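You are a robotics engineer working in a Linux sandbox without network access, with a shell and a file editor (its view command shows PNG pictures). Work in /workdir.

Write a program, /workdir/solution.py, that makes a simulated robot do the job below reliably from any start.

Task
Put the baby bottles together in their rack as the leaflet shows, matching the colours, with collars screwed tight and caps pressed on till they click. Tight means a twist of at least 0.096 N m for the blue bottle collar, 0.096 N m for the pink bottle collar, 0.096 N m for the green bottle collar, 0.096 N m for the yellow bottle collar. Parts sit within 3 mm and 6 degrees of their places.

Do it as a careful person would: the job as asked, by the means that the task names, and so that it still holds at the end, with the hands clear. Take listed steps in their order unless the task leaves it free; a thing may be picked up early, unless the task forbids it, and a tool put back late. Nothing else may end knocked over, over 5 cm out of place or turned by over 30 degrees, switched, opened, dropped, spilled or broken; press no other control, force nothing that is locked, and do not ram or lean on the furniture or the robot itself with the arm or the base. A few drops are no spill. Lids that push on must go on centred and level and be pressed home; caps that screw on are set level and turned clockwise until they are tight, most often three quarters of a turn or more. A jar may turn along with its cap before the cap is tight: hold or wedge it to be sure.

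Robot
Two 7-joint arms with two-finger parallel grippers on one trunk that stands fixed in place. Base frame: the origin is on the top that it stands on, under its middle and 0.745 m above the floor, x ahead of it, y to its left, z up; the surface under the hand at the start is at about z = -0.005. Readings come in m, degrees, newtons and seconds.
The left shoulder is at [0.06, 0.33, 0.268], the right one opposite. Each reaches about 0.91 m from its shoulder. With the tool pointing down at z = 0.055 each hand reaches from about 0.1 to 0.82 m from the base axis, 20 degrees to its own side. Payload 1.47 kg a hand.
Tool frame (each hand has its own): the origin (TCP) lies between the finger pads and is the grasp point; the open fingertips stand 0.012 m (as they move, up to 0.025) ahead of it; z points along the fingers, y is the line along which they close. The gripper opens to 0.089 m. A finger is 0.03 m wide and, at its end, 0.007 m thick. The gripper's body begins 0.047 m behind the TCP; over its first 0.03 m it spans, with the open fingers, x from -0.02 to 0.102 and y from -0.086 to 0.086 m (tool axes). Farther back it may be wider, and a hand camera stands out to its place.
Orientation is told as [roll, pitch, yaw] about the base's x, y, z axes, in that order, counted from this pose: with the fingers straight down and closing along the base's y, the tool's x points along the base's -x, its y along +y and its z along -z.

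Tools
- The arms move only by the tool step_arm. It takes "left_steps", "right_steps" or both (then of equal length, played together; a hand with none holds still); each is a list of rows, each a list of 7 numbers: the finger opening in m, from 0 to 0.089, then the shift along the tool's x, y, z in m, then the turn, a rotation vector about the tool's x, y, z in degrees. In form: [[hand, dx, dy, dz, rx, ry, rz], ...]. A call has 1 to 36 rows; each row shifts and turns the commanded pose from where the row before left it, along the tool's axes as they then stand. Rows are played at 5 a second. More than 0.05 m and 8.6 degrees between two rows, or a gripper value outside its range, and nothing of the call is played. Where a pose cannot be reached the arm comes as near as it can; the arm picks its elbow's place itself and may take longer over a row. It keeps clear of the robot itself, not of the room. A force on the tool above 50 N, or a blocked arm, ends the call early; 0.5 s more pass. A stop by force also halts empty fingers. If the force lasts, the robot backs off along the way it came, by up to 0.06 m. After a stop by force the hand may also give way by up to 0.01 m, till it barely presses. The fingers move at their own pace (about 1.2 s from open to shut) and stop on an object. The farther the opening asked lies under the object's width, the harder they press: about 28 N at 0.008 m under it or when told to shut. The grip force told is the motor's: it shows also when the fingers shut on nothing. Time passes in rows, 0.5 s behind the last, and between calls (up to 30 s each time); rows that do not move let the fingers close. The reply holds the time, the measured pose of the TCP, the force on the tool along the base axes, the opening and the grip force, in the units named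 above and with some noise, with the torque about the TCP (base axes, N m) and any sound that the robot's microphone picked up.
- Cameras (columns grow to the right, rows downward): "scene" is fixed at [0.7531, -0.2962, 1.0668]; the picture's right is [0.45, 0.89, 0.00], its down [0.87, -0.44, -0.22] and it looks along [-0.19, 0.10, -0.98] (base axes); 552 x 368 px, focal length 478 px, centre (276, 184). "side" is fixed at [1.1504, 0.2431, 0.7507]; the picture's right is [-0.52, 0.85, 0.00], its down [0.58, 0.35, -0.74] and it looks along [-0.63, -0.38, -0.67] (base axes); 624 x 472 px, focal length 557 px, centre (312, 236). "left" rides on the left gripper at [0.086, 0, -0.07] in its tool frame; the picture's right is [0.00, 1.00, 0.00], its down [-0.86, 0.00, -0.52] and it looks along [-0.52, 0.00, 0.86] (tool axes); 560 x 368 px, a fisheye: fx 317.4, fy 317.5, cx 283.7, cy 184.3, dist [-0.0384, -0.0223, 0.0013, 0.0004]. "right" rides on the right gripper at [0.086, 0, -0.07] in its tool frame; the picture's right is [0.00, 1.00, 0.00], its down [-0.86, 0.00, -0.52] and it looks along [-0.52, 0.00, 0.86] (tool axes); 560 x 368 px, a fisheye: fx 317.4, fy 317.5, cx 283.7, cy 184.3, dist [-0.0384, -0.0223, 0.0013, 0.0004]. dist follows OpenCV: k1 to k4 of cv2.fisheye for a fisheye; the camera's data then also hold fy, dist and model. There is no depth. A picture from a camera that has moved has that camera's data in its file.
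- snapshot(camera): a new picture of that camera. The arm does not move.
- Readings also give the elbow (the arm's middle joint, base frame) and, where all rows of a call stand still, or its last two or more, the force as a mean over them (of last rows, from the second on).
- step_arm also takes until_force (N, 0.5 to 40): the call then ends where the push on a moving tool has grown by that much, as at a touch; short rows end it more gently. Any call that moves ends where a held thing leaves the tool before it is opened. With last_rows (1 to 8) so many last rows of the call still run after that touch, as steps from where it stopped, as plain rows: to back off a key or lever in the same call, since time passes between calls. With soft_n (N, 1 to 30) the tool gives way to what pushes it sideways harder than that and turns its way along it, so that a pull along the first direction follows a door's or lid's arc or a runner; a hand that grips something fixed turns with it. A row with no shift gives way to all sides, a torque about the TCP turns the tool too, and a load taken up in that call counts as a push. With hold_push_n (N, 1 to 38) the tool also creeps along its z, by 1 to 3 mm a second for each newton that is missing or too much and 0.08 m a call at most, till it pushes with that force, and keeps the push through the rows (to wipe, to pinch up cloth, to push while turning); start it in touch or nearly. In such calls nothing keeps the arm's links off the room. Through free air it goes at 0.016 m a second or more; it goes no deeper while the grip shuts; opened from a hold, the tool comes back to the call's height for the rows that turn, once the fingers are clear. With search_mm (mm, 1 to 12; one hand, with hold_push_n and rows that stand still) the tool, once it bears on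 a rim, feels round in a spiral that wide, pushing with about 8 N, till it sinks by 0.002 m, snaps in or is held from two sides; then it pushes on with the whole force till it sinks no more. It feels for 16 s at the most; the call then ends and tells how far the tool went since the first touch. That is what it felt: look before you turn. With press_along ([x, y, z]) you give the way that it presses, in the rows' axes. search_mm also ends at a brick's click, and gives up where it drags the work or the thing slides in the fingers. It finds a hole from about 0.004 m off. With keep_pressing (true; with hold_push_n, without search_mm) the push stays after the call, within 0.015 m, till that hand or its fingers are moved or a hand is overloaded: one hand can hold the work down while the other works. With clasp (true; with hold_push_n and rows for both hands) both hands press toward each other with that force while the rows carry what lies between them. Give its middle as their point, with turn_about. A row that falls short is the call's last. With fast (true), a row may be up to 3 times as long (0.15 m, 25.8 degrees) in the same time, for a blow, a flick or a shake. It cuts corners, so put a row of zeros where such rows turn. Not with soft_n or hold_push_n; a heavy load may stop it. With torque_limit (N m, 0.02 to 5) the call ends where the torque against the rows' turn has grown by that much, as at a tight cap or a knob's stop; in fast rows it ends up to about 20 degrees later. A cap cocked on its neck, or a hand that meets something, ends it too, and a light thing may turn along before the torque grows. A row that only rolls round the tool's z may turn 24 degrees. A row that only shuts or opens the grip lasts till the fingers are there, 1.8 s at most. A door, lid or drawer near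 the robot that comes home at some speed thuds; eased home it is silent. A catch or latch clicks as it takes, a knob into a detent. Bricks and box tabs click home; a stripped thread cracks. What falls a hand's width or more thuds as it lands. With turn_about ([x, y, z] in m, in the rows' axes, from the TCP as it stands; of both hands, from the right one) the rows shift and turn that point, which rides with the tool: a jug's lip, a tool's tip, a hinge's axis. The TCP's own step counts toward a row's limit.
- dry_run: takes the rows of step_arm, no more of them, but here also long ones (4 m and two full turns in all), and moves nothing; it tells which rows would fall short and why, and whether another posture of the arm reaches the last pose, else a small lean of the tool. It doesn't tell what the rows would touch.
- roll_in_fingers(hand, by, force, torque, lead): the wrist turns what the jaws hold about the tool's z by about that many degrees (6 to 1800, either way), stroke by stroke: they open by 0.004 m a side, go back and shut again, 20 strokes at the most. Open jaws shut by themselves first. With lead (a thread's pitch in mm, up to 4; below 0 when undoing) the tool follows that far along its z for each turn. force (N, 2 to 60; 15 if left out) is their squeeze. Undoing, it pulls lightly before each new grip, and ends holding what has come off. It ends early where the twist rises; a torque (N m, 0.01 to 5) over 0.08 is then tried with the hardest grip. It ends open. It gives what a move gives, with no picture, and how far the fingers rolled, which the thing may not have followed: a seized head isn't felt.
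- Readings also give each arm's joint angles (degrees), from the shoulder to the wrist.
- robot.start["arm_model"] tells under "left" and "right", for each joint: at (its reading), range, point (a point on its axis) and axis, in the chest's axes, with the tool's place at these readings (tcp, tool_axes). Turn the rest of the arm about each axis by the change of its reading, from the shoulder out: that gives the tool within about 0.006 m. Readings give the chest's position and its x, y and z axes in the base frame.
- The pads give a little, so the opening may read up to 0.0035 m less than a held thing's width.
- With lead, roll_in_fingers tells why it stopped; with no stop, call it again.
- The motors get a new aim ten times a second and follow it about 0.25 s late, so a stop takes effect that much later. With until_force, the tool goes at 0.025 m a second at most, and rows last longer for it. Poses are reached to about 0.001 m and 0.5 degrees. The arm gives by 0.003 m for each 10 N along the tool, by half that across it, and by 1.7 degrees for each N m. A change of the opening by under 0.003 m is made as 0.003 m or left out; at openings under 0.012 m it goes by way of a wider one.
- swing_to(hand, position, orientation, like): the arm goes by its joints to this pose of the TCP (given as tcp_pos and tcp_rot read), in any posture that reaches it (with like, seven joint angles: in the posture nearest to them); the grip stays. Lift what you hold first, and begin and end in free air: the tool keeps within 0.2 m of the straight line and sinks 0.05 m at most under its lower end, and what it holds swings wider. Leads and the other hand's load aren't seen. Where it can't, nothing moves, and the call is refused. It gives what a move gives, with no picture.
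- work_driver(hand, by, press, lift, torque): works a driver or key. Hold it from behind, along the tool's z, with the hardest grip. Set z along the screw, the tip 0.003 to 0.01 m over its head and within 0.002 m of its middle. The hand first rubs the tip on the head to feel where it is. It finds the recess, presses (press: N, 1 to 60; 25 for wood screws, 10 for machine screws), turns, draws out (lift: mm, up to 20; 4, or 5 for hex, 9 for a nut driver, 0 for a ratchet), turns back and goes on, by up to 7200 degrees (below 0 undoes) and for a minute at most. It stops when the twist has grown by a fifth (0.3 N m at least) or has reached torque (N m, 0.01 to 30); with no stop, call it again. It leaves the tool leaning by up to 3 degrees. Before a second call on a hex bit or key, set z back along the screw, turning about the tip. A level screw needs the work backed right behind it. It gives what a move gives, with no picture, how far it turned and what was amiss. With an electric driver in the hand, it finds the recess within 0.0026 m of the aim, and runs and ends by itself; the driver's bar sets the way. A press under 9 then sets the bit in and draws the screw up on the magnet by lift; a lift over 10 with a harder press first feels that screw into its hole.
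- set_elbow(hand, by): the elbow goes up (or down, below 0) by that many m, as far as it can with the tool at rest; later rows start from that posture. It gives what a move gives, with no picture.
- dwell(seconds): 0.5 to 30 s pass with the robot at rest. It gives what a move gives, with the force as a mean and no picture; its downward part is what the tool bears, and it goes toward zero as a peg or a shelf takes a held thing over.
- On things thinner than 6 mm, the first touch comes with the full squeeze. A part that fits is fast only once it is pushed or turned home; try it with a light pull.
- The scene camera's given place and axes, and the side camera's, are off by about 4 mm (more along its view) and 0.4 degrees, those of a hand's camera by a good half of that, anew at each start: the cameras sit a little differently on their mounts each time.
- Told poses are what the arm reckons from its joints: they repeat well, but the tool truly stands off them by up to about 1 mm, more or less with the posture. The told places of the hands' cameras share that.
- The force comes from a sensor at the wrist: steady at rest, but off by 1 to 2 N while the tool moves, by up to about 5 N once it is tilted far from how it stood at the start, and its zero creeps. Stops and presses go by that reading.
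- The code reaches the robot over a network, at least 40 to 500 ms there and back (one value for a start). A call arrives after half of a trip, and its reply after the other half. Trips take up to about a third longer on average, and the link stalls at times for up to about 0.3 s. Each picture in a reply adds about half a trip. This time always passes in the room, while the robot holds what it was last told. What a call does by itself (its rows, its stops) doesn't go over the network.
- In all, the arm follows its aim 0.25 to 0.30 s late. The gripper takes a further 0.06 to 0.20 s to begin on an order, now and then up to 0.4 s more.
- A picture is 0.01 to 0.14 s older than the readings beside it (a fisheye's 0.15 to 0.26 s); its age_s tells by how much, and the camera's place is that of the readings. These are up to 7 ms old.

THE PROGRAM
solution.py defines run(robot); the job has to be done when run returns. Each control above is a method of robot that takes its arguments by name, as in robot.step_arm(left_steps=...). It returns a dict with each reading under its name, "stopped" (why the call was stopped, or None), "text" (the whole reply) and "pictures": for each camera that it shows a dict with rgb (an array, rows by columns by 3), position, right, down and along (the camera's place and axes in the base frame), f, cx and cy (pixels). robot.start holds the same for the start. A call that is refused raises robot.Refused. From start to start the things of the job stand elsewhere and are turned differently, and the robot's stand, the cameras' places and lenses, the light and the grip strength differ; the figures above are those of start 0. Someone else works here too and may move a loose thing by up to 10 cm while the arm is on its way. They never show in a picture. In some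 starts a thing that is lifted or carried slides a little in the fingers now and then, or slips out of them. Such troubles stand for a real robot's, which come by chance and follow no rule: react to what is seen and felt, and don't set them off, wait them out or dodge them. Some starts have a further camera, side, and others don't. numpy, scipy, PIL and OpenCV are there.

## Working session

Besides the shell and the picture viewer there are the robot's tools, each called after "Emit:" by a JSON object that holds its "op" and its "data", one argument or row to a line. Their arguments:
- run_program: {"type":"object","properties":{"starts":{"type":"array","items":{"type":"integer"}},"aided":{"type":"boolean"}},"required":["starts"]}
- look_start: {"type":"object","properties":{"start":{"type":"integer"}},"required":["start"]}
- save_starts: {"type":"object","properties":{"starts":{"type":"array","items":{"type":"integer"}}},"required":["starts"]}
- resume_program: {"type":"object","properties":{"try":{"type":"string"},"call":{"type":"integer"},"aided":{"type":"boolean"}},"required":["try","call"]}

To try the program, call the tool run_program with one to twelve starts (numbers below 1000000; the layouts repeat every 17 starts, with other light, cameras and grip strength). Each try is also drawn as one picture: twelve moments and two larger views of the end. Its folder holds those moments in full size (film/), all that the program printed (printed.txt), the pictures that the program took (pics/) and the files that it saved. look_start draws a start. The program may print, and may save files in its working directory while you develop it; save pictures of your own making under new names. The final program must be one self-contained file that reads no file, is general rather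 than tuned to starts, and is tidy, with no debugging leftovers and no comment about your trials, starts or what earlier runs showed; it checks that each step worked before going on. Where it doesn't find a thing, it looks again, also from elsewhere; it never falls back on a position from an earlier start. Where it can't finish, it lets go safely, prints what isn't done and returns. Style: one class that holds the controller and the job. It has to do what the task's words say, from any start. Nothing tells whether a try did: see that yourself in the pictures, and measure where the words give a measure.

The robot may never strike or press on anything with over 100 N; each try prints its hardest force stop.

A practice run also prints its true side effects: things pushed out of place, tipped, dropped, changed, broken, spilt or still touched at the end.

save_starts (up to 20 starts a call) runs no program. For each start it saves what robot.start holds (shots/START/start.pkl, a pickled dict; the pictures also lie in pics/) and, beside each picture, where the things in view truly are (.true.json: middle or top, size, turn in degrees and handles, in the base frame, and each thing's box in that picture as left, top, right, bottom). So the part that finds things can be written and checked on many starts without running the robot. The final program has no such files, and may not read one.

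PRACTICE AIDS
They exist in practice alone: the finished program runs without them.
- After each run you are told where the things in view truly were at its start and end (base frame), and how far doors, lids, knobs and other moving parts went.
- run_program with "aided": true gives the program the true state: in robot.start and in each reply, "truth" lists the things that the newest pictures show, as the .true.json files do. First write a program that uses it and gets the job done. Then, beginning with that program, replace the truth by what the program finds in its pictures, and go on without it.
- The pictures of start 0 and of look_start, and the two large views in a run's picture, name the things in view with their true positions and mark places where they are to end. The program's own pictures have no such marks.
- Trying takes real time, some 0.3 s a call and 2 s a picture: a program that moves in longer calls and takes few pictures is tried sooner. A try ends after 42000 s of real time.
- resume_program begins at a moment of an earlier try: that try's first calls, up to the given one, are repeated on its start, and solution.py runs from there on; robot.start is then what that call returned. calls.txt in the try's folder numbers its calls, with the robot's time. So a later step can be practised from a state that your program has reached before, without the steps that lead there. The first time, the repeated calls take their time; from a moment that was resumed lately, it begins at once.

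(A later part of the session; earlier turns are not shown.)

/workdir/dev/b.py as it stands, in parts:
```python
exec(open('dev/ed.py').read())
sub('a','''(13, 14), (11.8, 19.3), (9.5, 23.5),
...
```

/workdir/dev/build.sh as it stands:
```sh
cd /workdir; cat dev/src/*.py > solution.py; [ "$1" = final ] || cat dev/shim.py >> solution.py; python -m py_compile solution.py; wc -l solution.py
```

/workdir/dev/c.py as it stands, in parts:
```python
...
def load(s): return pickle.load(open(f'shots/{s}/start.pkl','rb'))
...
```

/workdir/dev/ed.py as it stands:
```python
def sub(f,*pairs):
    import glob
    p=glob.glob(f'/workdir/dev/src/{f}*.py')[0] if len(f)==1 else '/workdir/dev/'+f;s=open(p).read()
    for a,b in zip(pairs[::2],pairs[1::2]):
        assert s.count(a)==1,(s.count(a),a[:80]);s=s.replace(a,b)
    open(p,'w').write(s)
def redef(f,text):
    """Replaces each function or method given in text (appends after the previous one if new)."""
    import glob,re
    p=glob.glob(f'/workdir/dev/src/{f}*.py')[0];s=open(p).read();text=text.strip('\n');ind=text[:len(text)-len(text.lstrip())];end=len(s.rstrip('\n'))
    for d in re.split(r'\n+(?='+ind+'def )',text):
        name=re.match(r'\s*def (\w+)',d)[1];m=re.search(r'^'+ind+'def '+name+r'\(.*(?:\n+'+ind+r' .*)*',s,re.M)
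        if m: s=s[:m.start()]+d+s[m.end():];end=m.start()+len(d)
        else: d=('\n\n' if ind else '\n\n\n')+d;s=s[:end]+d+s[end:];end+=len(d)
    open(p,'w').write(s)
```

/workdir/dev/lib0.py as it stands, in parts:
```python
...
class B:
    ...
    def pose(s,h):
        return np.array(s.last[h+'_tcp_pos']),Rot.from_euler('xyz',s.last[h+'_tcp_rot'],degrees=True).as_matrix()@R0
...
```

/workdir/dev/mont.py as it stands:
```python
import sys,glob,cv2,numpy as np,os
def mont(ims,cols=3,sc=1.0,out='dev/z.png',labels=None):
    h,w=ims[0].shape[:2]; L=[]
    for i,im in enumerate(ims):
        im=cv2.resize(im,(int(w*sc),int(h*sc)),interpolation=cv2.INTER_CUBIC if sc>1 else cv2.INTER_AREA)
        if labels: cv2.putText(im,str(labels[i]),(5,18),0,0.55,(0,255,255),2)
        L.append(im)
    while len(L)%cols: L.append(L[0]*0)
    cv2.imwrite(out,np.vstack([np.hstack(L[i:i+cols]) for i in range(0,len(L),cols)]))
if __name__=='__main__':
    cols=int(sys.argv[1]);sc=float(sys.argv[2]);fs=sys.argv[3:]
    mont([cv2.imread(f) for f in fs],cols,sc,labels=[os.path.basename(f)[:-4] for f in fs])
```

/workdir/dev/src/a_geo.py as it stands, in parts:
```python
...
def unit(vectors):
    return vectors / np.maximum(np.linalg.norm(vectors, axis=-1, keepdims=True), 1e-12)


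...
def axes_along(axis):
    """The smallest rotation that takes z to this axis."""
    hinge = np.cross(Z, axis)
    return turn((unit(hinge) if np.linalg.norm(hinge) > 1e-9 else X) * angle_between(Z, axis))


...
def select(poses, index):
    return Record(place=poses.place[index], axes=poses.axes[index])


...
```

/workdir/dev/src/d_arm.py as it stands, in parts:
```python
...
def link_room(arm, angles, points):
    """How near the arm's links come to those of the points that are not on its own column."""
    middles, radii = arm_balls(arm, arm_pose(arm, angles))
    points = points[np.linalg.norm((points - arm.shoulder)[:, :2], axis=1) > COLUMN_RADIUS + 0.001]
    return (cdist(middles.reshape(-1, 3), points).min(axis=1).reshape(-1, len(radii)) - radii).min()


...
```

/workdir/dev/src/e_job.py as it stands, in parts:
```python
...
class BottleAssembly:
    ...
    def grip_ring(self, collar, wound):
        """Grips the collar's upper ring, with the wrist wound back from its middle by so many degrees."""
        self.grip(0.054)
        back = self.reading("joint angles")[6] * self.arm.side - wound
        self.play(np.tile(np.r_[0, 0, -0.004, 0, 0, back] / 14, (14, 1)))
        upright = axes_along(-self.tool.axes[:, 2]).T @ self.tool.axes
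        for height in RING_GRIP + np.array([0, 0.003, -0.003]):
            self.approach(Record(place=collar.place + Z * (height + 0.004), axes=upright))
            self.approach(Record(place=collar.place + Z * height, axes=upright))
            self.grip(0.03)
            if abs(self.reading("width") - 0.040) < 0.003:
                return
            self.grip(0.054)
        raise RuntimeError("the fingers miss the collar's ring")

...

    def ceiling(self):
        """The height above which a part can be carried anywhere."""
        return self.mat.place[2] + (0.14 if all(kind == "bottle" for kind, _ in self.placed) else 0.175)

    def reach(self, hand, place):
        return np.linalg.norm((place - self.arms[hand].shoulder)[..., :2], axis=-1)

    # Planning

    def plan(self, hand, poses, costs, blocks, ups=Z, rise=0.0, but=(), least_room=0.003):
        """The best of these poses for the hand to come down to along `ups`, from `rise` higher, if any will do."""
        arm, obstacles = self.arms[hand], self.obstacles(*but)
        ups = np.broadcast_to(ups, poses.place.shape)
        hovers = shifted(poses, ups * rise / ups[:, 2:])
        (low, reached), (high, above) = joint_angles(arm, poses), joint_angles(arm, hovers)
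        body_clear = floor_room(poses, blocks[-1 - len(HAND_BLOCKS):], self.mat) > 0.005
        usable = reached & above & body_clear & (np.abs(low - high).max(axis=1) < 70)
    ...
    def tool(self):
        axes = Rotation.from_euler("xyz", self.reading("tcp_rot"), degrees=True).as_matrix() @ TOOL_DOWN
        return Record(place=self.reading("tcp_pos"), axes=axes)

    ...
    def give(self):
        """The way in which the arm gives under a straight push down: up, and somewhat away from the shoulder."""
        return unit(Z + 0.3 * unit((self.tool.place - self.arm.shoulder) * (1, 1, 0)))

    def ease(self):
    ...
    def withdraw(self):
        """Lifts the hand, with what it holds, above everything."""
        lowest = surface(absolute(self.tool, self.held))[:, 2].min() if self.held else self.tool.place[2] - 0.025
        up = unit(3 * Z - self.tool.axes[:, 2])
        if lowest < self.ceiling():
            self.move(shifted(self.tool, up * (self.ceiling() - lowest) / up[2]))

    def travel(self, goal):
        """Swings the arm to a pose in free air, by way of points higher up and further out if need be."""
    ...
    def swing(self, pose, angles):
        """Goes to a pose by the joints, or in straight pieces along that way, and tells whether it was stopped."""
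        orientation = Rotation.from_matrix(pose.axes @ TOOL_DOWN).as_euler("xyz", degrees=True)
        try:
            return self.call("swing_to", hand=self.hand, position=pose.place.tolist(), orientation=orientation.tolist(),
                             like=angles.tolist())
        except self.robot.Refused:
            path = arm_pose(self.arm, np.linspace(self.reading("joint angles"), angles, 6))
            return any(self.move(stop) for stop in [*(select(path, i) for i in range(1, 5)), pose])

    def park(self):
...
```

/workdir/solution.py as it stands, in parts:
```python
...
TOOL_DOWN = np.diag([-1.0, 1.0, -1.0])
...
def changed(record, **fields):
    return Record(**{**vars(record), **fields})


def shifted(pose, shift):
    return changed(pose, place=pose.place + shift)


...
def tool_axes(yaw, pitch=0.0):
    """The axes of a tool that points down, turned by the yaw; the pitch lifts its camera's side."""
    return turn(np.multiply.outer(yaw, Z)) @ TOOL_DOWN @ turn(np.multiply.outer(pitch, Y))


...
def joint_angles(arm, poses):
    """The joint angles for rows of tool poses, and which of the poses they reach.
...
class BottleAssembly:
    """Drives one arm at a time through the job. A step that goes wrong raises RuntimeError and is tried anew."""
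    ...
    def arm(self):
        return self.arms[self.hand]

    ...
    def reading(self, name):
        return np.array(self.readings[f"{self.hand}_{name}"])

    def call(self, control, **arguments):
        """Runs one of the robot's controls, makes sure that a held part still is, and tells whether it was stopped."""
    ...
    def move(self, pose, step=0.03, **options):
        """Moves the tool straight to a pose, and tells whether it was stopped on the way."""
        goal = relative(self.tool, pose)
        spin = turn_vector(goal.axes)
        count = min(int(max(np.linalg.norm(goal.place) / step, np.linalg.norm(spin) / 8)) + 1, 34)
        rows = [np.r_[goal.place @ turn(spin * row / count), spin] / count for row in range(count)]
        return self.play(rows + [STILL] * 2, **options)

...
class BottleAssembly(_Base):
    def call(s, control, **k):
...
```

```bash
cd /workdir && export OMP_NUM_THREADS=1 OPENBLAS_NUM_THREADS=1 && cat > dev/t_link.py <<'E'
exec(open('dev/ld.py').read())
import re,os
for d in sorted(sum((glob.glob(f'runs/{p}*') for p in sys.argv[1:]),[])):
    if not os.path.exists(d+'/log.txt'): continue
    St=pickle.load(open(d+'/meta.pkl','rb'))['states'];s=pickle.loads(St[min(St)]);A=s['arms']
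    if max(a.least_turn for a in A.values())<-30: continue
    o=[]
    for l in open(d+'/log.txt'):
        m=re.match(r'(\d+) t\S+ (\S+) ([lr]) (\[[^]]*\]).* q (\[[^]]*\])',l)
        if not m: continue
        a=A['left' if m[3]=='l' else 'right'];q=np.array([eval(m[5])],float);r=link_room(a,q,s['leaflet'])
        if r<0.008 or 'leant' in l: o.append((round(r*1000),int(m[1]),m[2][-18:],m[3],q[0,:3].astype(int).tolist(),'LEANT'*('leant' in l)))
    print(d[5:],[int(a.least_turn) for a in A.values()],len(o),sorted(o)[:4])
E
python dev/t_link.py 021 022 023 024 028; grep -n "set_elbow" -r runs/*/calls.txt | head -3; grep -A8 "PLAN right cap green" runs/022_start109/log.txt | grep -v "^    " | cut -c1-200
```

```text
021_start24 [-90, 17] 62 [(-12, 1553, 'pick.grip', 'r', [-3, 20, -16], ''), (-11, 1550, 'pick.approach.move', 'r', [-2, 20, -16], ''), (-11, 1554, 'pick.move', 'r', [-2, 17, -16], ''), (-9, 1547, 'pick.approach.move', 'r', [-1, 12, -18], '')]
021_start32 [-90, 4] 5 [(5, 272, 'pick.approach.move', 'r', [1, 33, -10], ''), (5, 275, 'pick.grip', 'r', [1, 33, -10], ''), (7, 276, 'pick.move', 'r', [2, 30, -10], ''), (7, 417, 'pick.approach.move', 'r', [21, 47, 5], '')]
022_start103 [-90, 4] 8 [(5, 47, '_from.travel.swing', 'r', [-6, -24, 0], ''), (5, 188, 'pick.approach.move', 'r', [1, 32, -12], ''), (5, 191, 'pick.grip', 'r', [1, 32, -12], ''), (6, 50, '_from.travel.swing', 'r', [-5, -46, 0], '')]
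022_start105 [16, -90] 36 [(-7, 585, 'ring.approach.move', 'l', [-2, -12, 22], ''), (-7, 586, 'ist.grip_ring.grip', 'l', [-2, -12, 22], ''), (-7, 587, 'screw.twist.push', 'l', [-2, -12, 22], ''), (-6, 583, 'ew.twist.grip_ring', 'l', [-1, -13, 22], '')]
022_start109 [-90, 19] 33 [(-12, 955, 'pick.approach.move', 'r', [-3, 19, -16], ''), (-12, 958, 'pick.grip', 'r', [-3, 19, -16], ''), (-11, 959, 'pick.move', 'r', [-2, 16, -17], ''), (-10, 952, 'pick.approach.move', 'r', [-1, 11, -18], '')]
023_start113 [-21, -1] 0 []
023_start117 [-90, 4] 3 [(4, 188, 'pick.approach.move', 'r', [1, 33, -9], ''), (4, 191, 'pick.grip', 'r', [1, 33, -9], ''), (7, 192, 'pick.move', 'r', [2, 30, -10], '')]
023_start118 [-3, -90] 0 []
024_start151 [-90, 3] 6 [(3, 517, 'pick.approach.move', 'r', [-1, 33, -7], ''), (3, 520, 'free_hand.grip', 'r', [-1, 33, -7], ''), (6, 558, 'pick.approach.move', 'r', [2, 35, -5], ''), (6, 561, 'pick.grip', 'r', [2, 35, -4], '')]
028_start160 [-90, 17] 25 [(-9, 776, 'pick.approach.move', 'r', [-2, 19, -16], 'LEANT'), (-9, 779, 'pick.grip', 'r', [-2, 19, -16], ''), (-8, 780, 'pick.move', 'r', [-1, 16, -17], ''), (-7, 773, 'pick.approach.move', 'r', [0, 11, -18], '')]
028_start164 [-21, 0] 0 []
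028_start202 [-90, 7] 4 [(3, 188, 'pick.approach.move', 'r', [3, 33, -11], ''), (3, 191, 'pick.grip', 'r', [3, 33, -11], ''), (5, 192, 'pick.move', 'r', [3, 30, -11], ''), (7, 185, 'pick.approach.move', 'r', [4, 26, -12], '')]
PLAN right cap green [ 0.5079 -0.485   0.0293] tilt 1.2 score 0.94 lean 0 cost 3 room 0.0119 direct True
948 t1606.2 pick.grip r [0.4909, -0.148, 0.2079] [0.0, -0.1, -114.7] F [0.5, -0.6, 0.4] Tz 0.01 w 0.0676 0.0 q [21, 1, 2, 119, 0, 60, -42]  
949 t1608.9 pick.travel.swing r [0.5074, -0.4825, 0.2167] [0.3, 1.0, 148.5] F [0.3, -0.3, -0.1] Tz 0.01 w 0.0676 0.0 q [0, 1, -19, 118, 0, 60, 13]  
952 t1616.6 pick.approach.move r [0.5076, -0.4852, 0.1013] [0.3, 1.3, 148.4] F [0.3, -0.8, 0.2] Tz 0.02 w 0.0676 0.0 q [-1, 11, -18, 127, 4, 41, 10]  
```

```bash
cd /workdir && rm -rf dev/bak/src_028 && cp -r dev/src dev/bak/src_028 && sh dev/build.sh final && cat >> solution.py <<'E'


def run(robot):
    j = BottleAssembly(robot)
    j.hand = "right"; j.arm.least_turn = 17
    j.move(shifted(j.tool, Z * 0.09))
    def go(x, y, z, yaw, extra=0, tag=""):
        p = Record(place=np.array([[x, y, z]]), axes=tool_axes(np.array([yaw]), np.array([3.0])))
        q = joint_angles(j.arm, p)[0][0]
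        q[0] += extra; q[2] -= extra
        try:
            t = j.readings["time"]
            j.call("swing_to", hand="right", position=[x, y, z], orientation=Rotation.from_matrix(p.axes[0] @ TOOL_DOWN).as_euler("xyz", degrees=True).tolist(), like=q.tolist())
            print(tag, (x, y, z), "asked", q[:3].round(), "got", j.reading("joint angles")[:3].round(), round(j.readings["time"] - t, 1))
        except robot.Refused as e:
            print(tag, "refused", e)
    home = lambda: go(0.49, -0.15, 0.25, -114, tag="home")
    home(); go(0.507, -0.48, 0.213, 96); go(0.507, -0.48, 0.213, 96, tag="again"); go(0.507, -0.48, 0.213, 96, 15, "again+15")
    home(); go(0.507, -0.48, 0.213, 96, 15, "+15")
    home(); go(0.507, -0.48, 0.213, 96, 30, "+30")
    for x in (0.40, 0.45, 0.48, 0.53, 0.56, 0.6):
        home(); go(x, -0.48, 0.213, 96)
    j.move(changed(j.tool, place=np.array([0.507, -0.48, 0.213]))); print("rows", j.reading("joint angles")[:3])
    j.move(shifted(j.tool, -Z * 0.1)); print("rows down", j.reading("joint angles")[:3])
E
```

```text
1435 solution.py
```

Emit:
{"op": "run_program", "data": {
  "starts": [160],
  "aided": true
}}

```text
start 160: the program ran to its end; ended at 62 s after 23 calls; force stops 0; side effects: none; picture: runs/029_start160/film.png
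truly, at the start (base frame, m): blue baby bottle middle [0.397, -0.157, 0.053], turned -73.0 degrees; bottle teat middle [0.708, -0.184, 0.016], turned -58.0 degrees; pink baby bottle middle [0.402, 0.19, 0.02], turned 78.0 degrees; bottle teat middle [0.619, -0.185, 0.025], turned 75.0 degrees; green baby bottle middle [0.601, 0.109, 0.053], turned 174.0 degrees; bottle teat middle [0.574, -0.126, 0.025], turned 78.0 degrees; yellow baby bottle middle [0.434, -0.42, 0.053], turned -22.0 degrees; bottle teat middle [0.78, 0.127, 0.016], turned 137.0 degrees; blue bottle collar middle [0.608, -0.04, 0.013], turned -101.0 degrees; blue bottle cap middle [0.343, -0.356, 0.025], turned 88.0 degrees; pink bottle collar middle [0.444, -0.336, 0.013], turned -30.0 degrees; pink bottle cap middle [0.677, 0.192, 0.025], turned -125.0 degrees; green bottle collar middle [0.55, -0.259, 0.013], turned -146.0 degrees; green bottle cap middle [0.507, -0.486, 0.025], turned -18.0 degrees; yellow bottle collar middle [0.568, 0.206, 0.013], turned 131.0 degrees; yellow bottle cap middle [0.748, -0.037, 0.016], turned -137.0 degrees
truly, at the end (base frame, m): blue baby bottle middle [0.397, -0.157, 0.053], turned -73.0 degrees; bottle teat middle [0.708, -0.184, 0.016], turned -58.0 degrees; pink baby bottle middle [0.402, 0.19, 0.02], turned 78.0 degrees; bottle teat middle [0.619, -0.185, 0.025], turned 75.0 degrees; green baby bottle middle [0.601, 0.109, 0.053], turned 174.0 degrees; bottle teat middle [0.574, -0.126, 0.025], turned 78.0 degrees; yellow baby bottle middle [0.434, -0.42, 0.053], turned -22.0 degrees; bottle teat middle [0.78, 0.127, 0.016], turned 137.0 degrees; blue bottle collar middle [0.608, -0.04, 0.013], turned -101.0 degrees; blue bottle cap middle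 [0.343, -0.356, 0.025], turned 88.0 degrees; pink bottle collar middle [0.444, -0.336, 0.013], turned -30.0 degrees; pink bottle cap middle [0.677, 0.192, 0.025], turned -125.0 degrees; green bottle collar middle [0.55, -0.259, 0.013], turned -146.0 degrees; green bottle cap middle [0.507, -0.486, 0.025], turned -18.0 degrees; yellow bottle collar middle [0.568, 0.206, 0.013], turned 131.0 degrees; yellow bottle cap middle [0.748, -0.037, 0.016], turned -137.0 degrees
home (0.49, -0.15, 0.25) asked [22. -3.  0.] got [25. -3. -3.] 3.0
 (0.507, -0.48, 0.213) asked [ 17.   0. -34.] got [  3.   0. -20.] 3.0
again (0.507, -0.48, 0.213) asked [ 17.   0. -34.] got [  3.   0. -20.] 1.1
again+15 (0.507, -0.48, 0.213) asked [ 32.   0. -49.] got [  3.   0. -20.] 1.4
home (0.49, -0.15, 0.25) asked [22. -3.  0.] got [22. -3. -0.] 3.0
+15 (0.507, -0.48, 0.213) asked [ 32.   0. -49.] got [  0.   1. -18.] 3.0
home (0.49, -0.15, 0.25) asked [22. -3.  0.] got [20. -3.  2.] 3.1
+30 (0.507, -0.48, 0.213) asked [ 47.   0. -64.] got [ -1.   0. -16.] 3.0
home (0.49, -0.15, 0.25) asked [22. -3.  0.] got [18. -3.  3.] 3.0
 (0.4, -0.48, 0.213) asked [ 17. -24. -36.] got [ 17. -24. -36.] 3.2
home (0.49, -0.15, 0.25) asked [22. -3.  0.] got [27. -3. -5.] 3.2
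 (0.45, -0.48, 0.213) asked [ 17. -12. -35.] got [ 15. -12. -33.] 3.1
home (0.49, -0.15, 0.25) asked [22. -3.  0.] got [27. -3. -5.] 3.1
 (0.48, -0.48, 0.213) asked [ 17.  -5. -35.] got [ 12.  -5. -30.] 3.1
home (0.49, -0.15, 0.25) asked [22. -3.  0.] got [ 33.  -3. -11.] 3.1
 (0.53, -0.48, 0.213) asked [ 17.   5. -35.] got [ 12.   5. -29.] 3.0
home (0.49, -0.15, 0.25) asked [22. -3.  0.] got [28. -3. -6.] 3.0
 (0.56, -0.48, 0.213) asked [ 17.  12. -35.] got [ 15.  12. -34.] 2.9
home (0.49, -0.15, 0.25) asked [22. -3.  0.] got [30. -3. -8.] 3.0
 (0.6, -0.48, 0.213) asked [ 17.  21. -37.] got [ 17.  20. -36.] 2.9
rows [ 21.1   0.3 -38.5]
rows down [ 18.7  10.6 -36.8]
```

```bash
cd /workdir && grep -E "^5[4-9][0-9] t" runs/022_start105/log.txt | sed -E 's/^([0-9]+) t[0-9.]+ (\S+) ([lr]) .* q \[([^,]*,[^,]*,[^,]*),.*, ([-0-9]+)\].*/\1 \2 \3 \4 j7 \5/' | sed -n 1,50p | tr '\n' ';'
```

```text
542 put_in.move l 17, -24, -5 j7 -76;543 put_in.move l 19, -20, -6 j7 -80;544 put_in.touch.move l 20, -18, -7 j7 -81;545 put_in l 21, -16, -9 j7 -85;546 put_in.ease.move l 21, -16, -9 j7 -85;547 put_in.release.grip l 21, -16, -9 j7 -85;548 put_in.release.move l 19, -21, -8 j7 -81;549 put_in.release.withdraw.move l 17, -26, -7 j7 -76;550 examine.travel.swing l 20, -18, 1 j7 -47;553 examine.travel.swing l 18, -18, 2 j7 112;556 screw.twist.grip_ring.grip l 18, -18, 2 j7 112;557 screw.twist.grip_ring l 13, -19, 7 j7 143;558 screw.twist.grip_ring.approach.move l 13, -12, 8 j7 143;559 screw.twist.grip_ring.approach.move l 13, -12, 8 j7 143;560 screw.twist.grip_ring.grip l 13, -12, 8 j7 143;561 screw.twist.push l 13, -12, 8 j7 143;562 screw.twist l 40, -13, -20 j7 -138;563 screw.twist.ease.move l 40, -12, -20 j7 -139;564 screw.twist.ease.move l 40, -12, -20 j7 -139;565 screw.twist.grip_ring.grip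 l 40, -12, -20 j7 -139;566 screw.twist.grip_ring l 6, -13, 14 j7 137;567 screw.twist.grip_ring.approach.move l 6, -12, 14 j7 136;568 screw.twist.grip_ring.approach.move l 6, -12, 14 j7 136;569 screw.twist.grip_ring.grip l 6, -12, 14 j7 136;570 screw.twist.push l 6, -12, 14 j7 136;571 screw.twist l 34, -12, -14 j7 -145;572 screw.twist.ease.move l 34, -12, -14 j7 -145;573 screw.twist.grip_ring.grip l 34, -12, -14 j7 -145;574 screw.twist.grip_ring l 2, -12, 19 j7 137;575 screw.twist.grip_ring.approach.move l 2, -13, 19 j7 137;576 screw.twist.grip_ring.approach.move l 2, -12, 18 j7 137;577 screw.twist.grip_ring.grip l 2, -12, 18 j7 137;578 screw.twist.push l 2, -12, 18 j7 136;579 screw.twist l 30, -12, -10 j7 -145;580 screw.twist.ease.move l 30, -12, -10 j7 -145;581 screw.twist.ease.move l 30, -12, -10 j7 -145;582 screw.twist.grip_ring.grip l 30, -12, -10 j7 -145;583 screw.twist.grip_ring l -1, -13, 22 j7 137;584 screw.twist.grip_ring.approach.move l -1, -13, 22 j7 137;585 screw.twist.grip_ring.approach.move l -2, -12, 22 j7 138;586 screw.twist.grip_ring.grip l -2, -12, 22 j7 138;587 screw.twist.push l -2, -12, 22 j7 138;588 screw.twist l 27, -11, -6 j7 -143;589 screw.twist.ease.move l 27, -11, -6 j7 -143;590 screw.twist.ease.move l 27, -11, -6 j7 -143;591 screw.tighten.twist.grip_ring.grip l 27, -11, -7 j7 -144;592 screw.tighten.twist.grip_ring l 9, -12, 11 j7 26;593 screw.tighten.twist.grip_ring.approach.move l 9, -12, 11 j7 26;594 screw.tighten.twist.grip_ring.approach.move l 9, -12, 11 j7 26;595 screw.tighten.twist.grip_ring.grip l 9, -12, 11 j7 26;
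```

```bash
cd /workdir && python - <<'E'
exec(open('dev/ed.py').read())
sub('e','''        upright = axes_along(-self.tool.axes[:, 2]).T @ self.tool.axes
''','''        if self.reading("joint angles")[0] < self.arm.least_turn - 8:  # The shoulder has crept toward the leaflet.
            self.withdraw()
            self.travel(self.tool)
        upright = axes_along(-self.tool.axes[:, 2]).T @ self.tool.axes
''','''        return unit(Z + 0.3 * unit((self.tool.place - self.arm.shoulder) * (1, 1, 0)))
''','''        return unit(Z + 0.3 * self.outward(self.tool))
''','''    # Planning
''','''    def outward(self, pose):
        return unit((pose.place - self.arm.shoulder) * (1, 1, 0))

    # Planning
''','''        """Goes to a pose by the joints, or in straight pieces along that way, and tells whether it was stopped."""
''','''        """Goes to a pose by the joints, or in straight pieces along that way, and tells whether it was stopped.

        A swing that ends with the upper arm upright misses the shoulder's angle, so near the leaflet it ends further
        out and a straight move does the rest.
        """
        if abs(angles[1]) < 10 and angles[0] < self.arm.least_turn + 12:
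            further = shifted(pose, self.outward(pose) * 0.004 * (20 - angles[1]))
            return self.swing(further, joint_angles(self.arm, select(further, None))[0][0]) or self.move(pose)
''')
E
sh dev/build.sh; awk 'length>120' dev/src/*.py
```

```text
1534 solution.py
```

Emit:
{"op": "run_program", "data": {
  "starts": [160,156,177,173,154,168]
}}

```text
start 160: the program ran to its end; ended at 1623 s after 931 calls; force stops 0; side effects: none; picture: runs/030_start160/film.png
truly, at the start (base frame, m): blue baby bottle middle [0.397, -0.157, 0.053], turned -73.0 degrees; bottle teat middle [0.708, -0.184, 0.016], turned -58.0 degrees; pink baby bottle middle [0.402, 0.19, 0.02], turned 78.0 degrees; bottle teat middle [0.619, -0.185, 0.025], turned 75.0 degrees; green baby bottle middle [0.601, 0.109, 0.053], turned 174.0 degrees; bottle teat middle [0.574, -0.126, 0.025], turned 78.0 degrees; yellow baby bottle middle [0.434, -0.42, 0.053], turned -22.0 degrees; bottle teat middle [0.78, 0.127, 0.016], turned 137.0 degrees; blue bottle collar middle [0.608, -0.04, 0.013], turned -101.0 degrees; blue bottle cap middle [0.343, -0.356, 0.025], turned 88.0 degrees; pink bottle collar middle [0.444, -0.336, 0.013], turned -30.0 degrees; pink bottle cap middle [0.677, 0.192, 0.025], turned -125.0 degrees; green bottle collar middle [0.55, -0.259, 0.013], turned -146.0 degrees; green bottle cap middle [0.507, -0.486, 0.025], turned -18.0 degrees; yellow bottle collar middle [0.568, 0.206, 0.013], turned 131.0 degrees; yellow bottle cap middle [0.748, -0.037, 0.016], turned -137.0 degrees
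truly, at the end (base frame, m): blue baby bottle middle [0.468, -0.224, 0.058], turned 173.0 degrees; bottle teat middle [0.49, -0.148, 0.125], turned -161.0 degrees; pink baby bottle middle [0.49, -0.149, 0.058], turned -59.0 degrees; bottle teat middle [0.469, -0.224, 0.125], turned -25.0 degrees; green baby bottle middle [0.51, -0.073, 0.058], turned -63.0 degrees; bottle teat middle [0.51, -0.072, 0.125], turned 6.0 degrees; yellow baby bottle middle [0.528, 0.001, 0.058], turned -81.0 degrees; bottle teat middle [0.528, 0.0, 0.125], turned -93.0 degrees; blue bottle collar middle [0.468, -0.224, 0.106], turned -149.0 degrees; blue bottle cap middle [0.468, -0.224, 0.131], turned -120.0 degrees; pink bottle collar middle [0.49, -0.149, 0.106], turned 7.0 degrees; pink bottle cap middle [0.49, -0.149, 0.131], turned 146.0 degrees; green bottle collar middle [0.51, -0.073, 0.106], turned 155.0 degrees; green bottle cap middle [0.51, -0.073, 0.131], turned 101.0 degrees; yellow bottle collar middle [0.528, 0.001, 0.106], turned -106.0 degrees; yellow bottle cap middle [0.528, 0.001, 0.131], turned 152.0 degrees
!! 1289.3 put_in.travel.swing.move ['heard: thud']
The cap for the blue place: it slipped out of the fingers.
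All four bottles are put together.
[2208s real, cpu 119]

start 156: the program ran to its end; ended at 1434 s after 734 calls; force stops 0; side effects: none; picture: runs/030_start156/film.png
truly, at the start (base frame, m): blue baby bottle middle [0.338, -0.444, 0.058], turned -71.0 degrees; bottle teat middle [0.484, -0.451, 0.02], turned 55.0 degrees; pink baby bottle middle [0.692, 0.089, 0.058], turned -179.0 degrees; bottle teat middle [0.499, -0.255, 0.029], turned -88.0 degrees; green baby bottle middle [0.658, -0.054, 0.058], turned -135.0 degrees; bottle teat middle [0.539, -0.177, 0.029], turned 16.0 degrees; yellow baby bottle middle [0.238, -0.438, 0.058], turned 7.0 degrees; bottle teat middle [0.776, 0.025, 0.02], turned -64.0 degrees; blue bottle collar middle [0.583, -0.02, 0.018], turned -59.0 degrees; blue bottle cap middle [0.224, -0.275, 0.027], turned 83.0 degrees; pink bottle collar middle [0.423, -0.491, 0.018], turned -5.0 degrees; pink bottle cap middle [0.632, 0.159, 0.025], turned -24.0 degrees; green bottle collar middle [0.433, -0.309, 0.018], turned 63.0 degrees; green bottle cap middle [0.568, -0.291, 0.026], turned -27.0 degrees; yellow bottle collar middle [0.616, -0.215, 0.015], turned -4.0 degrees; yellow bottle cap middle [0.418, -0.005, 0.029], turned -89.0 degrees
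truly, at the end (base frame, m): blue baby bottle middle [0.357, -0.254, 0.063], turned -116.0 degrees; bottle teat middle [0.356, -0.254, 0.129], turned -9.0 degrees; pink baby bottle middle [0.398, -0.189, 0.063], turned 39.0 degrees; bottle teat middle [0.398, -0.188, 0.129], turned -74.0 degrees; green baby bottle middle [0.442, -0.122, 0.063], turned 108.0 degrees; bottle teat middle [0.442, -0.123, 0.129], turned -97.0 degrees; yellow baby bottle middle [0.481, -0.055, 0.063], turned -63.0 degrees; bottle teat middle [0.481, -0.056, 0.129], turned -165.0 degrees; blue bottle collar middle [0.357, -0.254, 0.111], turned -152.0 degrees; blue bottle cap middle [0.357, -0.254, 0.136], turned -47.0 degrees; pink bottle collar middle [0.398, -0.189, 0.111], turned 34.0 degrees; pink bottle cap middle [0.398, -0.189, 0.136], turned 158.0 degrees; green bottle collar middle [0.442, -0.122, 0.111], turned 11.0 degrees; green bottle cap middle [0.442, -0.122, 0.136], turned 64.0 degrees; yellow bottle collar middle [0.481, -0.055, 0.111], turned -61.0 degrees; yellow bottle cap middle [0.481, -0.055, 0.136], turned -40.0 degrees
All four bottles are put together.
[1901s real, cpu 57]

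start 177: the program ran to its end; ended at 1635 s after 904 calls; force stops 0; side effects: none; picture: runs/030_start177/film.png
truly, at the start (base frame, m): blue baby bottle middle [0.397, -0.157, 0.056], turned -73.0 degrees; bottle teat middle [0.708, -0.184, 0.019], turned -58.0 degrees; pink baby bottle middle [0.402, 0.19, 0.023], turned 78.0 degrees; bottle teat middle [0.619, -0.185, 0.028], turned 75.0 degrees; green baby bottle middle [0.601, 0.109, 0.056], turned 174.0 degrees; bottle teat middle [0.574, -0.126, 0.028], turned 78.0 degrees; yellow baby bottle middle [0.434, -0.42, 0.056], turned -22.0 degrees; bottle teat middle [0.78, 0.127, 0.019], turned 137.0 degrees; blue bottle collar middle [0.608, -0.04, 0.016], turned -101.0 degrees; blue bottle cap middle [0.343, -0.356, 0.028], turned 88.0 degrees; pink bottle collar middle [0.444, -0.336, 0.016], turned -30.0 degrees; pink bottle cap middle [0.677, 0.192, 0.028], turned -125.0 degrees; green bottle collar middle [0.55, -0.259, 0.016], turned -146.0 degrees; green bottle cap middle [0.507, -0.486, 0.028], turned -18.0 degrees; yellow bottle collar middle [0.568, 0.206, 0.016], turned 131.0 degrees; yellow bottle cap middle [0.748, -0.037, 0.019], turned -137.0 degrees
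truly, at the end (base frame, m): blue baby bottle middle [0.469, -0.225, 0.061], turned 180.0 degrees; bottle teat middle [0.488, -0.148, 0.128], turned 83.0 degrees; pink baby bottle middle [0.489, -0.148, 0.061], turned 167.0 degrees; bottle teat middle [0.47, -0.225, 0.128], turned -3.0 degrees; green baby bottle middle [0.508, -0.073, 0.061], turned 10.0 degrees; bottle teat middle [0.507, -0.073, 0.128], turned 82.0 degrees; yellow baby bottle middle [0.528, 0.002, 0.061], turned -87.0 degrees; bottle teat middle [0.528, 0.002, 0.128], turned -119.0 degrees; blue bottle collar middle [0.469, -0.225, 0.109], turned 177.0 degrees; blue bottle cap middle [0.469, -0.225, 0.134], turned 158.0 degrees; pink bottle collar middle [0.489, -0.148, 0.109], turned -116.0 degrees; pink bottle cap middle [0.489, -0.148, 0.134], turned 155.0 degrees; green bottle collar middle [0.508, -0.073, 0.109], turned -125.0 degrees; green bottle cap middle [0.508, -0.073, 0.134], turned 152.0 degrees; yellow bottle collar middle [0.528, 0.002, 0.109], turned -110.0 degrees; yellow bottle cap middle [0.528, 0.002, 0.134], turned 144.0 degrees
All four bottles are put together.
[2211s real, cpu 107]

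start 173: the program ran to its end; ended at 1412 s after 826 calls; force stops 0; side effects: none; picture: runs/030_start173/film.png
truly, at the start (base frame, m): blue baby bottle middle [0.576, -0.173, 0.05], turned -26.0 degrees; bottle teat middle [0.683, -0.075, 0.013], turned 100.0 degrees; pink baby bottle middle [0.449, 0.455, 0.05], turned -134.0 degrees; bottle teat middle [0.556, 0.075, 0.022], turned -43.0 degrees; green baby bottle middle [0.525, 0.33, 0.05], turned -90.0 degrees; bottle teat middle [0.529, 0.158, 0.022], turned 61.0 degrees; yellow baby bottle middle [0.499, -0.239, 0.05], turned 52.0 degrees; bottle teat middle [0.553, 0.469, 0.013], turned -19.0 degrees; blue bottle collar middle [0.449, 0.3, 0.01], turned -14.0 degrees; blue bottle cap middle [0.375, -0.133, 0.02], turned 128.0 degrees; pink bottle collar middle [0.668, -0.146, 0.01], turned 40.0 degrees; pink bottle cap middle [0.356, 0.461, 0.017], turned 21.0 degrees; green bottle collar middle [0.546, -0.01, 0.01], turned 108.0 degrees; green bottle cap middle [0.629, 0.098, 0.019], turned 18.0 degrees; yellow bottle collar middle [0.609, 0.186, 0.007], turned 41.0 degrees; yellow bottle cap middle [0.321, 0.194, 0.022], turned -44.0 degrees
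truly, at the end (base frame, m): blue baby bottle middle [0.455, -0.028, 0.055], turned -98.0 degrees; bottle teat middle [0.455, -0.028, 0.122], turned 20.0 degrees; pink baby bottle middle [0.437, 0.05, 0.055], turned 64.0 degrees; bottle teat middle [0.437, 0.051, 0.122], turned -54.0 degrees; green baby bottle middle [0.421, 0.127, 0.055], turned 152.0 degrees; bottle teat middle [0.421, 0.127, 0.122], turned 92.0 degrees; yellow baby bottle middle [0.404, 0.202, 0.055], turned 104.0 degrees; bottle teat middle [0.404, 0.202, 0.122], turned -138.0 degrees; blue bottle collar middle [0.455, -0.028, 0.103], turned 82.0 degrees; blue bottle cap middle [0.455, -0.028, 0.128], turned 40.0 degrees; pink bottle collar middle [0.437, 0.05, 0.103], turned 46.0 degrees; pink bottle cap middle [0.437, 0.05, 0.128], turned -156.0 degrees; green bottle collar middle [0.421, 0.127, 0.103], turned 161.0 degrees; green bottle cap middle [0.421, 0.127, 0.128], turned 83.0 degrees; yellow bottle collar middle [0.404, 0.202, 0.103], turned -88.0 degrees; yellow bottle cap middle [0.404, 0.202, 0.128], turned 16.0 degrees
The collar for the blue place: it slipped out of the fingers.
All four bottles are put together.
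[1903s real, cpu 75]

start 154: the program ran to its end; ended at 1629 s after 905 calls; force stops 0; side effects: none; picture: runs/030_start154/film.png
truly, at the start (base frame, m): blue baby bottle middle [0.501, -0.407, 0.058], turned -129.0 degrees; bottle teat middle [0.639, -0.433, 0.02], turned -25.0 degrees; pink baby bottle middle [0.448, 0.224, 0.058], turned 87.0 degrees; bottle teat middle [0.552, -0.147, 0.029], turned -135.0 degrees; green baby bottle middle [0.382, -0.051, 0.058], turned -131.0 degrees; bottle teat middle [0.567, -0.019, 0.029], turned 2.0 degrees; yellow baby bottle middle [0.354, -0.334, 0.058], turned -136.0 degrees; bottle teat middle [0.617, 0.118, 0.029], turned 109.0 degrees; blue bottle collar middle [0.575, 0.042, 0.018], turned -26.0 degrees; blue bottle cap middle [0.349, -0.235, 0.029], turned -69.0 degrees; pink bottle collar middle [0.563, -0.323, 0.018], turned -80.0 degrees; pink bottle cap middle [0.669, -0.139, 0.025], turned 6.0 degrees; green bottle collar middle [0.57, -0.081, 0.018], turned -95.0 degrees; green bottle cap middle [0.676, -0.223, 0.02], turned -105.0 degrees; yellow bottle collar middle [0.61, 0.284, 0.014], turned 93.0 degrees; yellow bottle cap middle [0.696, 0.042, 0.025], turned 132.0 degrees
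truly, at the end (base frame, m): blue baby bottle middle [0.453, -0.185, 0.063], turned -111.0 degrees; bottle teat middle [0.454, -0.184, 0.129], turned 10.0 degrees; pink baby bottle middle [0.465, -0.108, 0.063], turned 137.0 degrees; bottle teat middle [0.466, -0.107, 0.129], turned -171.0 degrees; green baby bottle middle [0.478, -0.031, 0.063], turned -130.0 degrees; bottle teat middle [0.478, -0.03, 0.129], turned -39.0 degrees; yellow baby bottle middle [0.49, 0.044, 0.063], turned -115.0 degrees; bottle teat middle [0.49, 0.044, 0.129], turned -28.0 degrees; blue bottle collar middle [0.453, -0.185, 0.111], turned 173.0 degrees; blue bottle cap middle [0.453, -0.185, 0.136], turned 22.0 degrees; pink bottle collar middle [0.465, -0.108, 0.111], turned -123.0 degrees; pink bottle cap middle [0.465, -0.108, 0.136], turned 87.0 degrees; green bottle collar middle [0.478, -0.031, 0.111], turned -85.0 degrees; green bottle cap middle [0.478, -0.031, 0.136], turned -15.0 degrees; yellow bottle collar middle [0.49, 0.044, 0.111], turned -142.0 degrees; yellow bottle cap middle [0.49, 0.044, 0.136], turned 41.0 degrees
The bottle for the pink place: it is no longer where it was.
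The bottle for the pink place: the hand met something on its way.
All four bottles are put together.
[2229s real, cpu 145]

start 168: the program ran to its end; ended at 1400 s after 805 calls; force stops 0; side effects: none; picture: runs/030_start168/film.png
truly, at the start (base frame, m): blue baby bottle middle [0.365, -0.196, 0.056], turned 65.0 degrees; bottle teat middle [0.64, -0.408, 0.019], turned -97.0 degrees; pink baby bottle middle [0.338, 0.211, 0.047], turned 119.0 degrees; bottle teat middle [0.562, 0.028, 0.028], turned -26.0 degrees; green baby bottle middle [0.652, 0.122, 0.056], turned 158.0 degrees; bottle teat middle [0.621, -0.007, 0.028], turned 148.0 degrees; yellow baby bottle middle [0.394, -0.37, 0.056], turned -2.0 degrees; bottle teat middle [0.651, 0.31, 0.022], turned 118.0 degrees; blue bottle collar middle [0.576, 0.097, 0.016], turned 96.0 degrees; blue bottle cap middle [0.681, -0.215, 0.019], turned 7.0 degrees; pink bottle collar middle [0.655, -0.136, 0.015], turned 167.0 degrees; pink bottle cap middle [0.484, 0.304, 0.028], turned 90.0 degrees; green bottle collar middle [0.563, -0.209, 0.016], turned 92.0 degrees; green bottle cap middle [0.523, -0.427, 0.025], turned -21.0 degrees; yellow bottle collar middle [0.735, 0.198, 0.007], turned -39.0 degrees; yellow bottle cap middle [0.531, 0.215, 0.028], turned 134.0 degrees
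truly, at the end (base frame, m): blue baby bottle middle [0.461, -0.164, 0.061], turned 96.0 degrees; bottle teat middle [0.46, -0.163, 0.128], turned -30.0 degrees; pink baby bottle middle [0.47, -0.087, 0.061], turned 93.0 degrees; bottle teat middle [0.479, -0.009, 0.128], turned -77.0 degrees; green baby bottle middle [0.478, -0.009, 0.061], turned -52.0 degrees; bottle teat middle [0.469, -0.087, 0.128], turned 152.0 degrees; yellow baby bottle middle [0.487, 0.067, 0.061], turned -56.0 degrees; bottle teat middle [0.486, 0.067, 0.128], turned 151.0 degrees; blue bottle collar middle [0.461, -0.164, 0.11], turned -23.0 degrees; blue bottle cap middle [0.461, -0.164, 0.134], turned 97.0 degrees; pink bottle collar middle [0.47, -0.087, 0.11], turned -147.0 degrees; pink bottle cap middle [0.47, -0.087, 0.134], turned 0.0 degrees; green bottle collar middle [0.478, -0.009, 0.11], turned 23.0 degrees; green bottle cap middle [0.478, -0.009, 0.134], turned 158.0 degrees; yellow bottle collar middle [0.487, 0.067, 0.11], turned 101.0 degrees; yellow bottle cap middle [0.487, 0.067, 0.134], turned 54.0 degrees
All four bottles are put together.
[1904s real, cpu 68]
```

```bash
cd /workdir && export OMP_NUM_THREADS=1 OPENBLAS_NUM_THREADS=1 && ls runs | tail -30 && python dev/chk.py 030 && python dev/t_link.py 030
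```

```text
024_start141
024_start145
024_start150
024_start151
025_start141
026_start141
027_start200
027_start201
027_start202
027_start203
027_start204
027_start205
027_start206
027_start207
027_start208
028_start158
028_start159
028_start160
028_start161
028_start163
028_start164
028_start202
028_start208
029_start160
030_start154
030_start156
030_start160
030_start168
030_start173
030_start177
030_start154 3:0.0,T 4:0.0,T 3:0.0,T 3:T 25s 25s 25s 24s | rack moved 2 Fmax 26 searches 1 asides 1 low rack0.53 bot0.42 ex0.63 fol0.12
030_start156 3:T 3:T 3:T 3:T 25s 24,32s 25s 25s | rack moved 3 Fmax 33 searches 0 asides 0 low rack0.45 bot0.38 ex0.63 fol0.50
030_start160 3:T 3:T 3:T 3:T 25s 25s 26s 25s | rack moved 2 Fmax 26 searches 3 asides 2 low rack0.51 bot0.48 ex0.60 fol0.65
030_start168 3:T 3:T 3:T 3:T 25s 24s 25s 25,33s | rack moved 3 Fmax 34 searches 2 asides 1 low rack0.51 bot0.36 ex0.64 fol0.48
030_start173 3:T 3:T 3:T 3:T 25s 26s 25s 26s | rack moved 1 Fmax 26 searches 3 asides 0 low rack0.51 bot0.42 ex0.65 fol0.56
030_start177 3:T 3:T 4:T 3:T 25s 25s 24s 24s | rack moved 1 Fmax 26 searches 2 asides 2 low rack0.53 bot0.45 ex0.64 fol0.61
030_start154 [-90, 3] 5 [(5, 315, 'pick.approach.move', 'r', [0, 32, -10], ''), (5, 318, 'pick.grip', 'r', [0, 32, -10], ''), (6, 319, 'pick.move', 'r', [0, 30, -10], ''), (7, 2, 'prepare.move', 'r', [-5, -16, -10], '')]
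030_start160 [-90, 16] 15 [(-1, 93, 'pick.approach.move', 'l', [20, -10, 2], ''), (2, 100, 'pick.move', 'l', [15, -1, 4], ''), (2, 618, 'ew.twist.grip_ring', 'r', [6, 16, 25], ''), (2, 619, 'ring.withdraw.move', 'r', [6, 11, 26], '')]
030_start168 [-90, 4] 4 [(3, 188, 'pick.approach.move', 'r', [0, 33, -8], ''), (3, 191, 'pick.grip', 'r', [0, 33, -8], ''), (6, 192, 'pick.move', 'r', [1, 30, -9], ''), (8, 185, 'pick.approach.move', 'r', [1, 25, -9], '')]
030_start173 [15, -90] 18 [(-3, 445, 'screw.twist', 'l', [2, 24, 44], ''), (-3, 446, 'ew.twist.ease.move', 'l', [2, 24, 44], ''), (-3, 448, 'ist.grip_ring.grip', 'l', [2, 24, 44], ''), (-2, 447, 'ew.twist.ease.move', 'l', [3, 24, 44], '')]
030_start177 [-90, 19] 20 [(2, 50, '_from.travel.swing', 'r', [8, -46, -12], ''), (2, 53, 'pick.grip', 'r', [8, -46, -12], ''), (2, 615, 'ew.twist.grip_ring', 'r', [8, 15, 22], ''), (2, 616, 'ring.withdraw.move', 'r', [8, 10, 23], '')]
```

```bash
cd /workdir && cat dev/build.sh && cat dev/lg.sh && wc dev/src/*.py && cat runs/030_start154/printed.txt | tail -30
```

```text
cd /workdir; cat dev/src/*.py > solution.py; [ "$1" = final ] || cat dev/shim.py >> solution.py; python -m py_compile solution.py; wc -l solution.py
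# lg.sh run "kind colour" nth [regex]
awk -v k="===== $2" -v m=$3 '/^=====/{on=0} index($0,k)==1{n++; if(n==m)on=1} on' /workdir/runs/$1/log.txt | grep -E "${4:-.}" | grep -v -E "survey|^     |SURVEY" | sed -E 's/stopped in row/ST/; s/\((right|left) hand\)//; s/ q \[[^]]*\]//; s/the force on the tool/F/; s/; the commanded pose.*//; s/, / /g; s/  +/ /g; s/0\.([0-9]{2})/.\1/g; s/ t[0-9.]+ / /' | cut -c1-${W:-170}
  171   795  6641 dev/src/a_geo.py
  236  1662 12662 dev/src/b_vision.py
  190  1312 10037 dev/src/c_find.py
  152  1130  8563 dev/src/d_arm.py
  699  4121 37109 dev/src/e_job.py
 1448  9020 75012 total
The bottle for the pink place: it is no longer where it was.
The bottle for the pink place: the hand met something on its way.
All four bottles are put together.
[2229s real, cpu 145]
```

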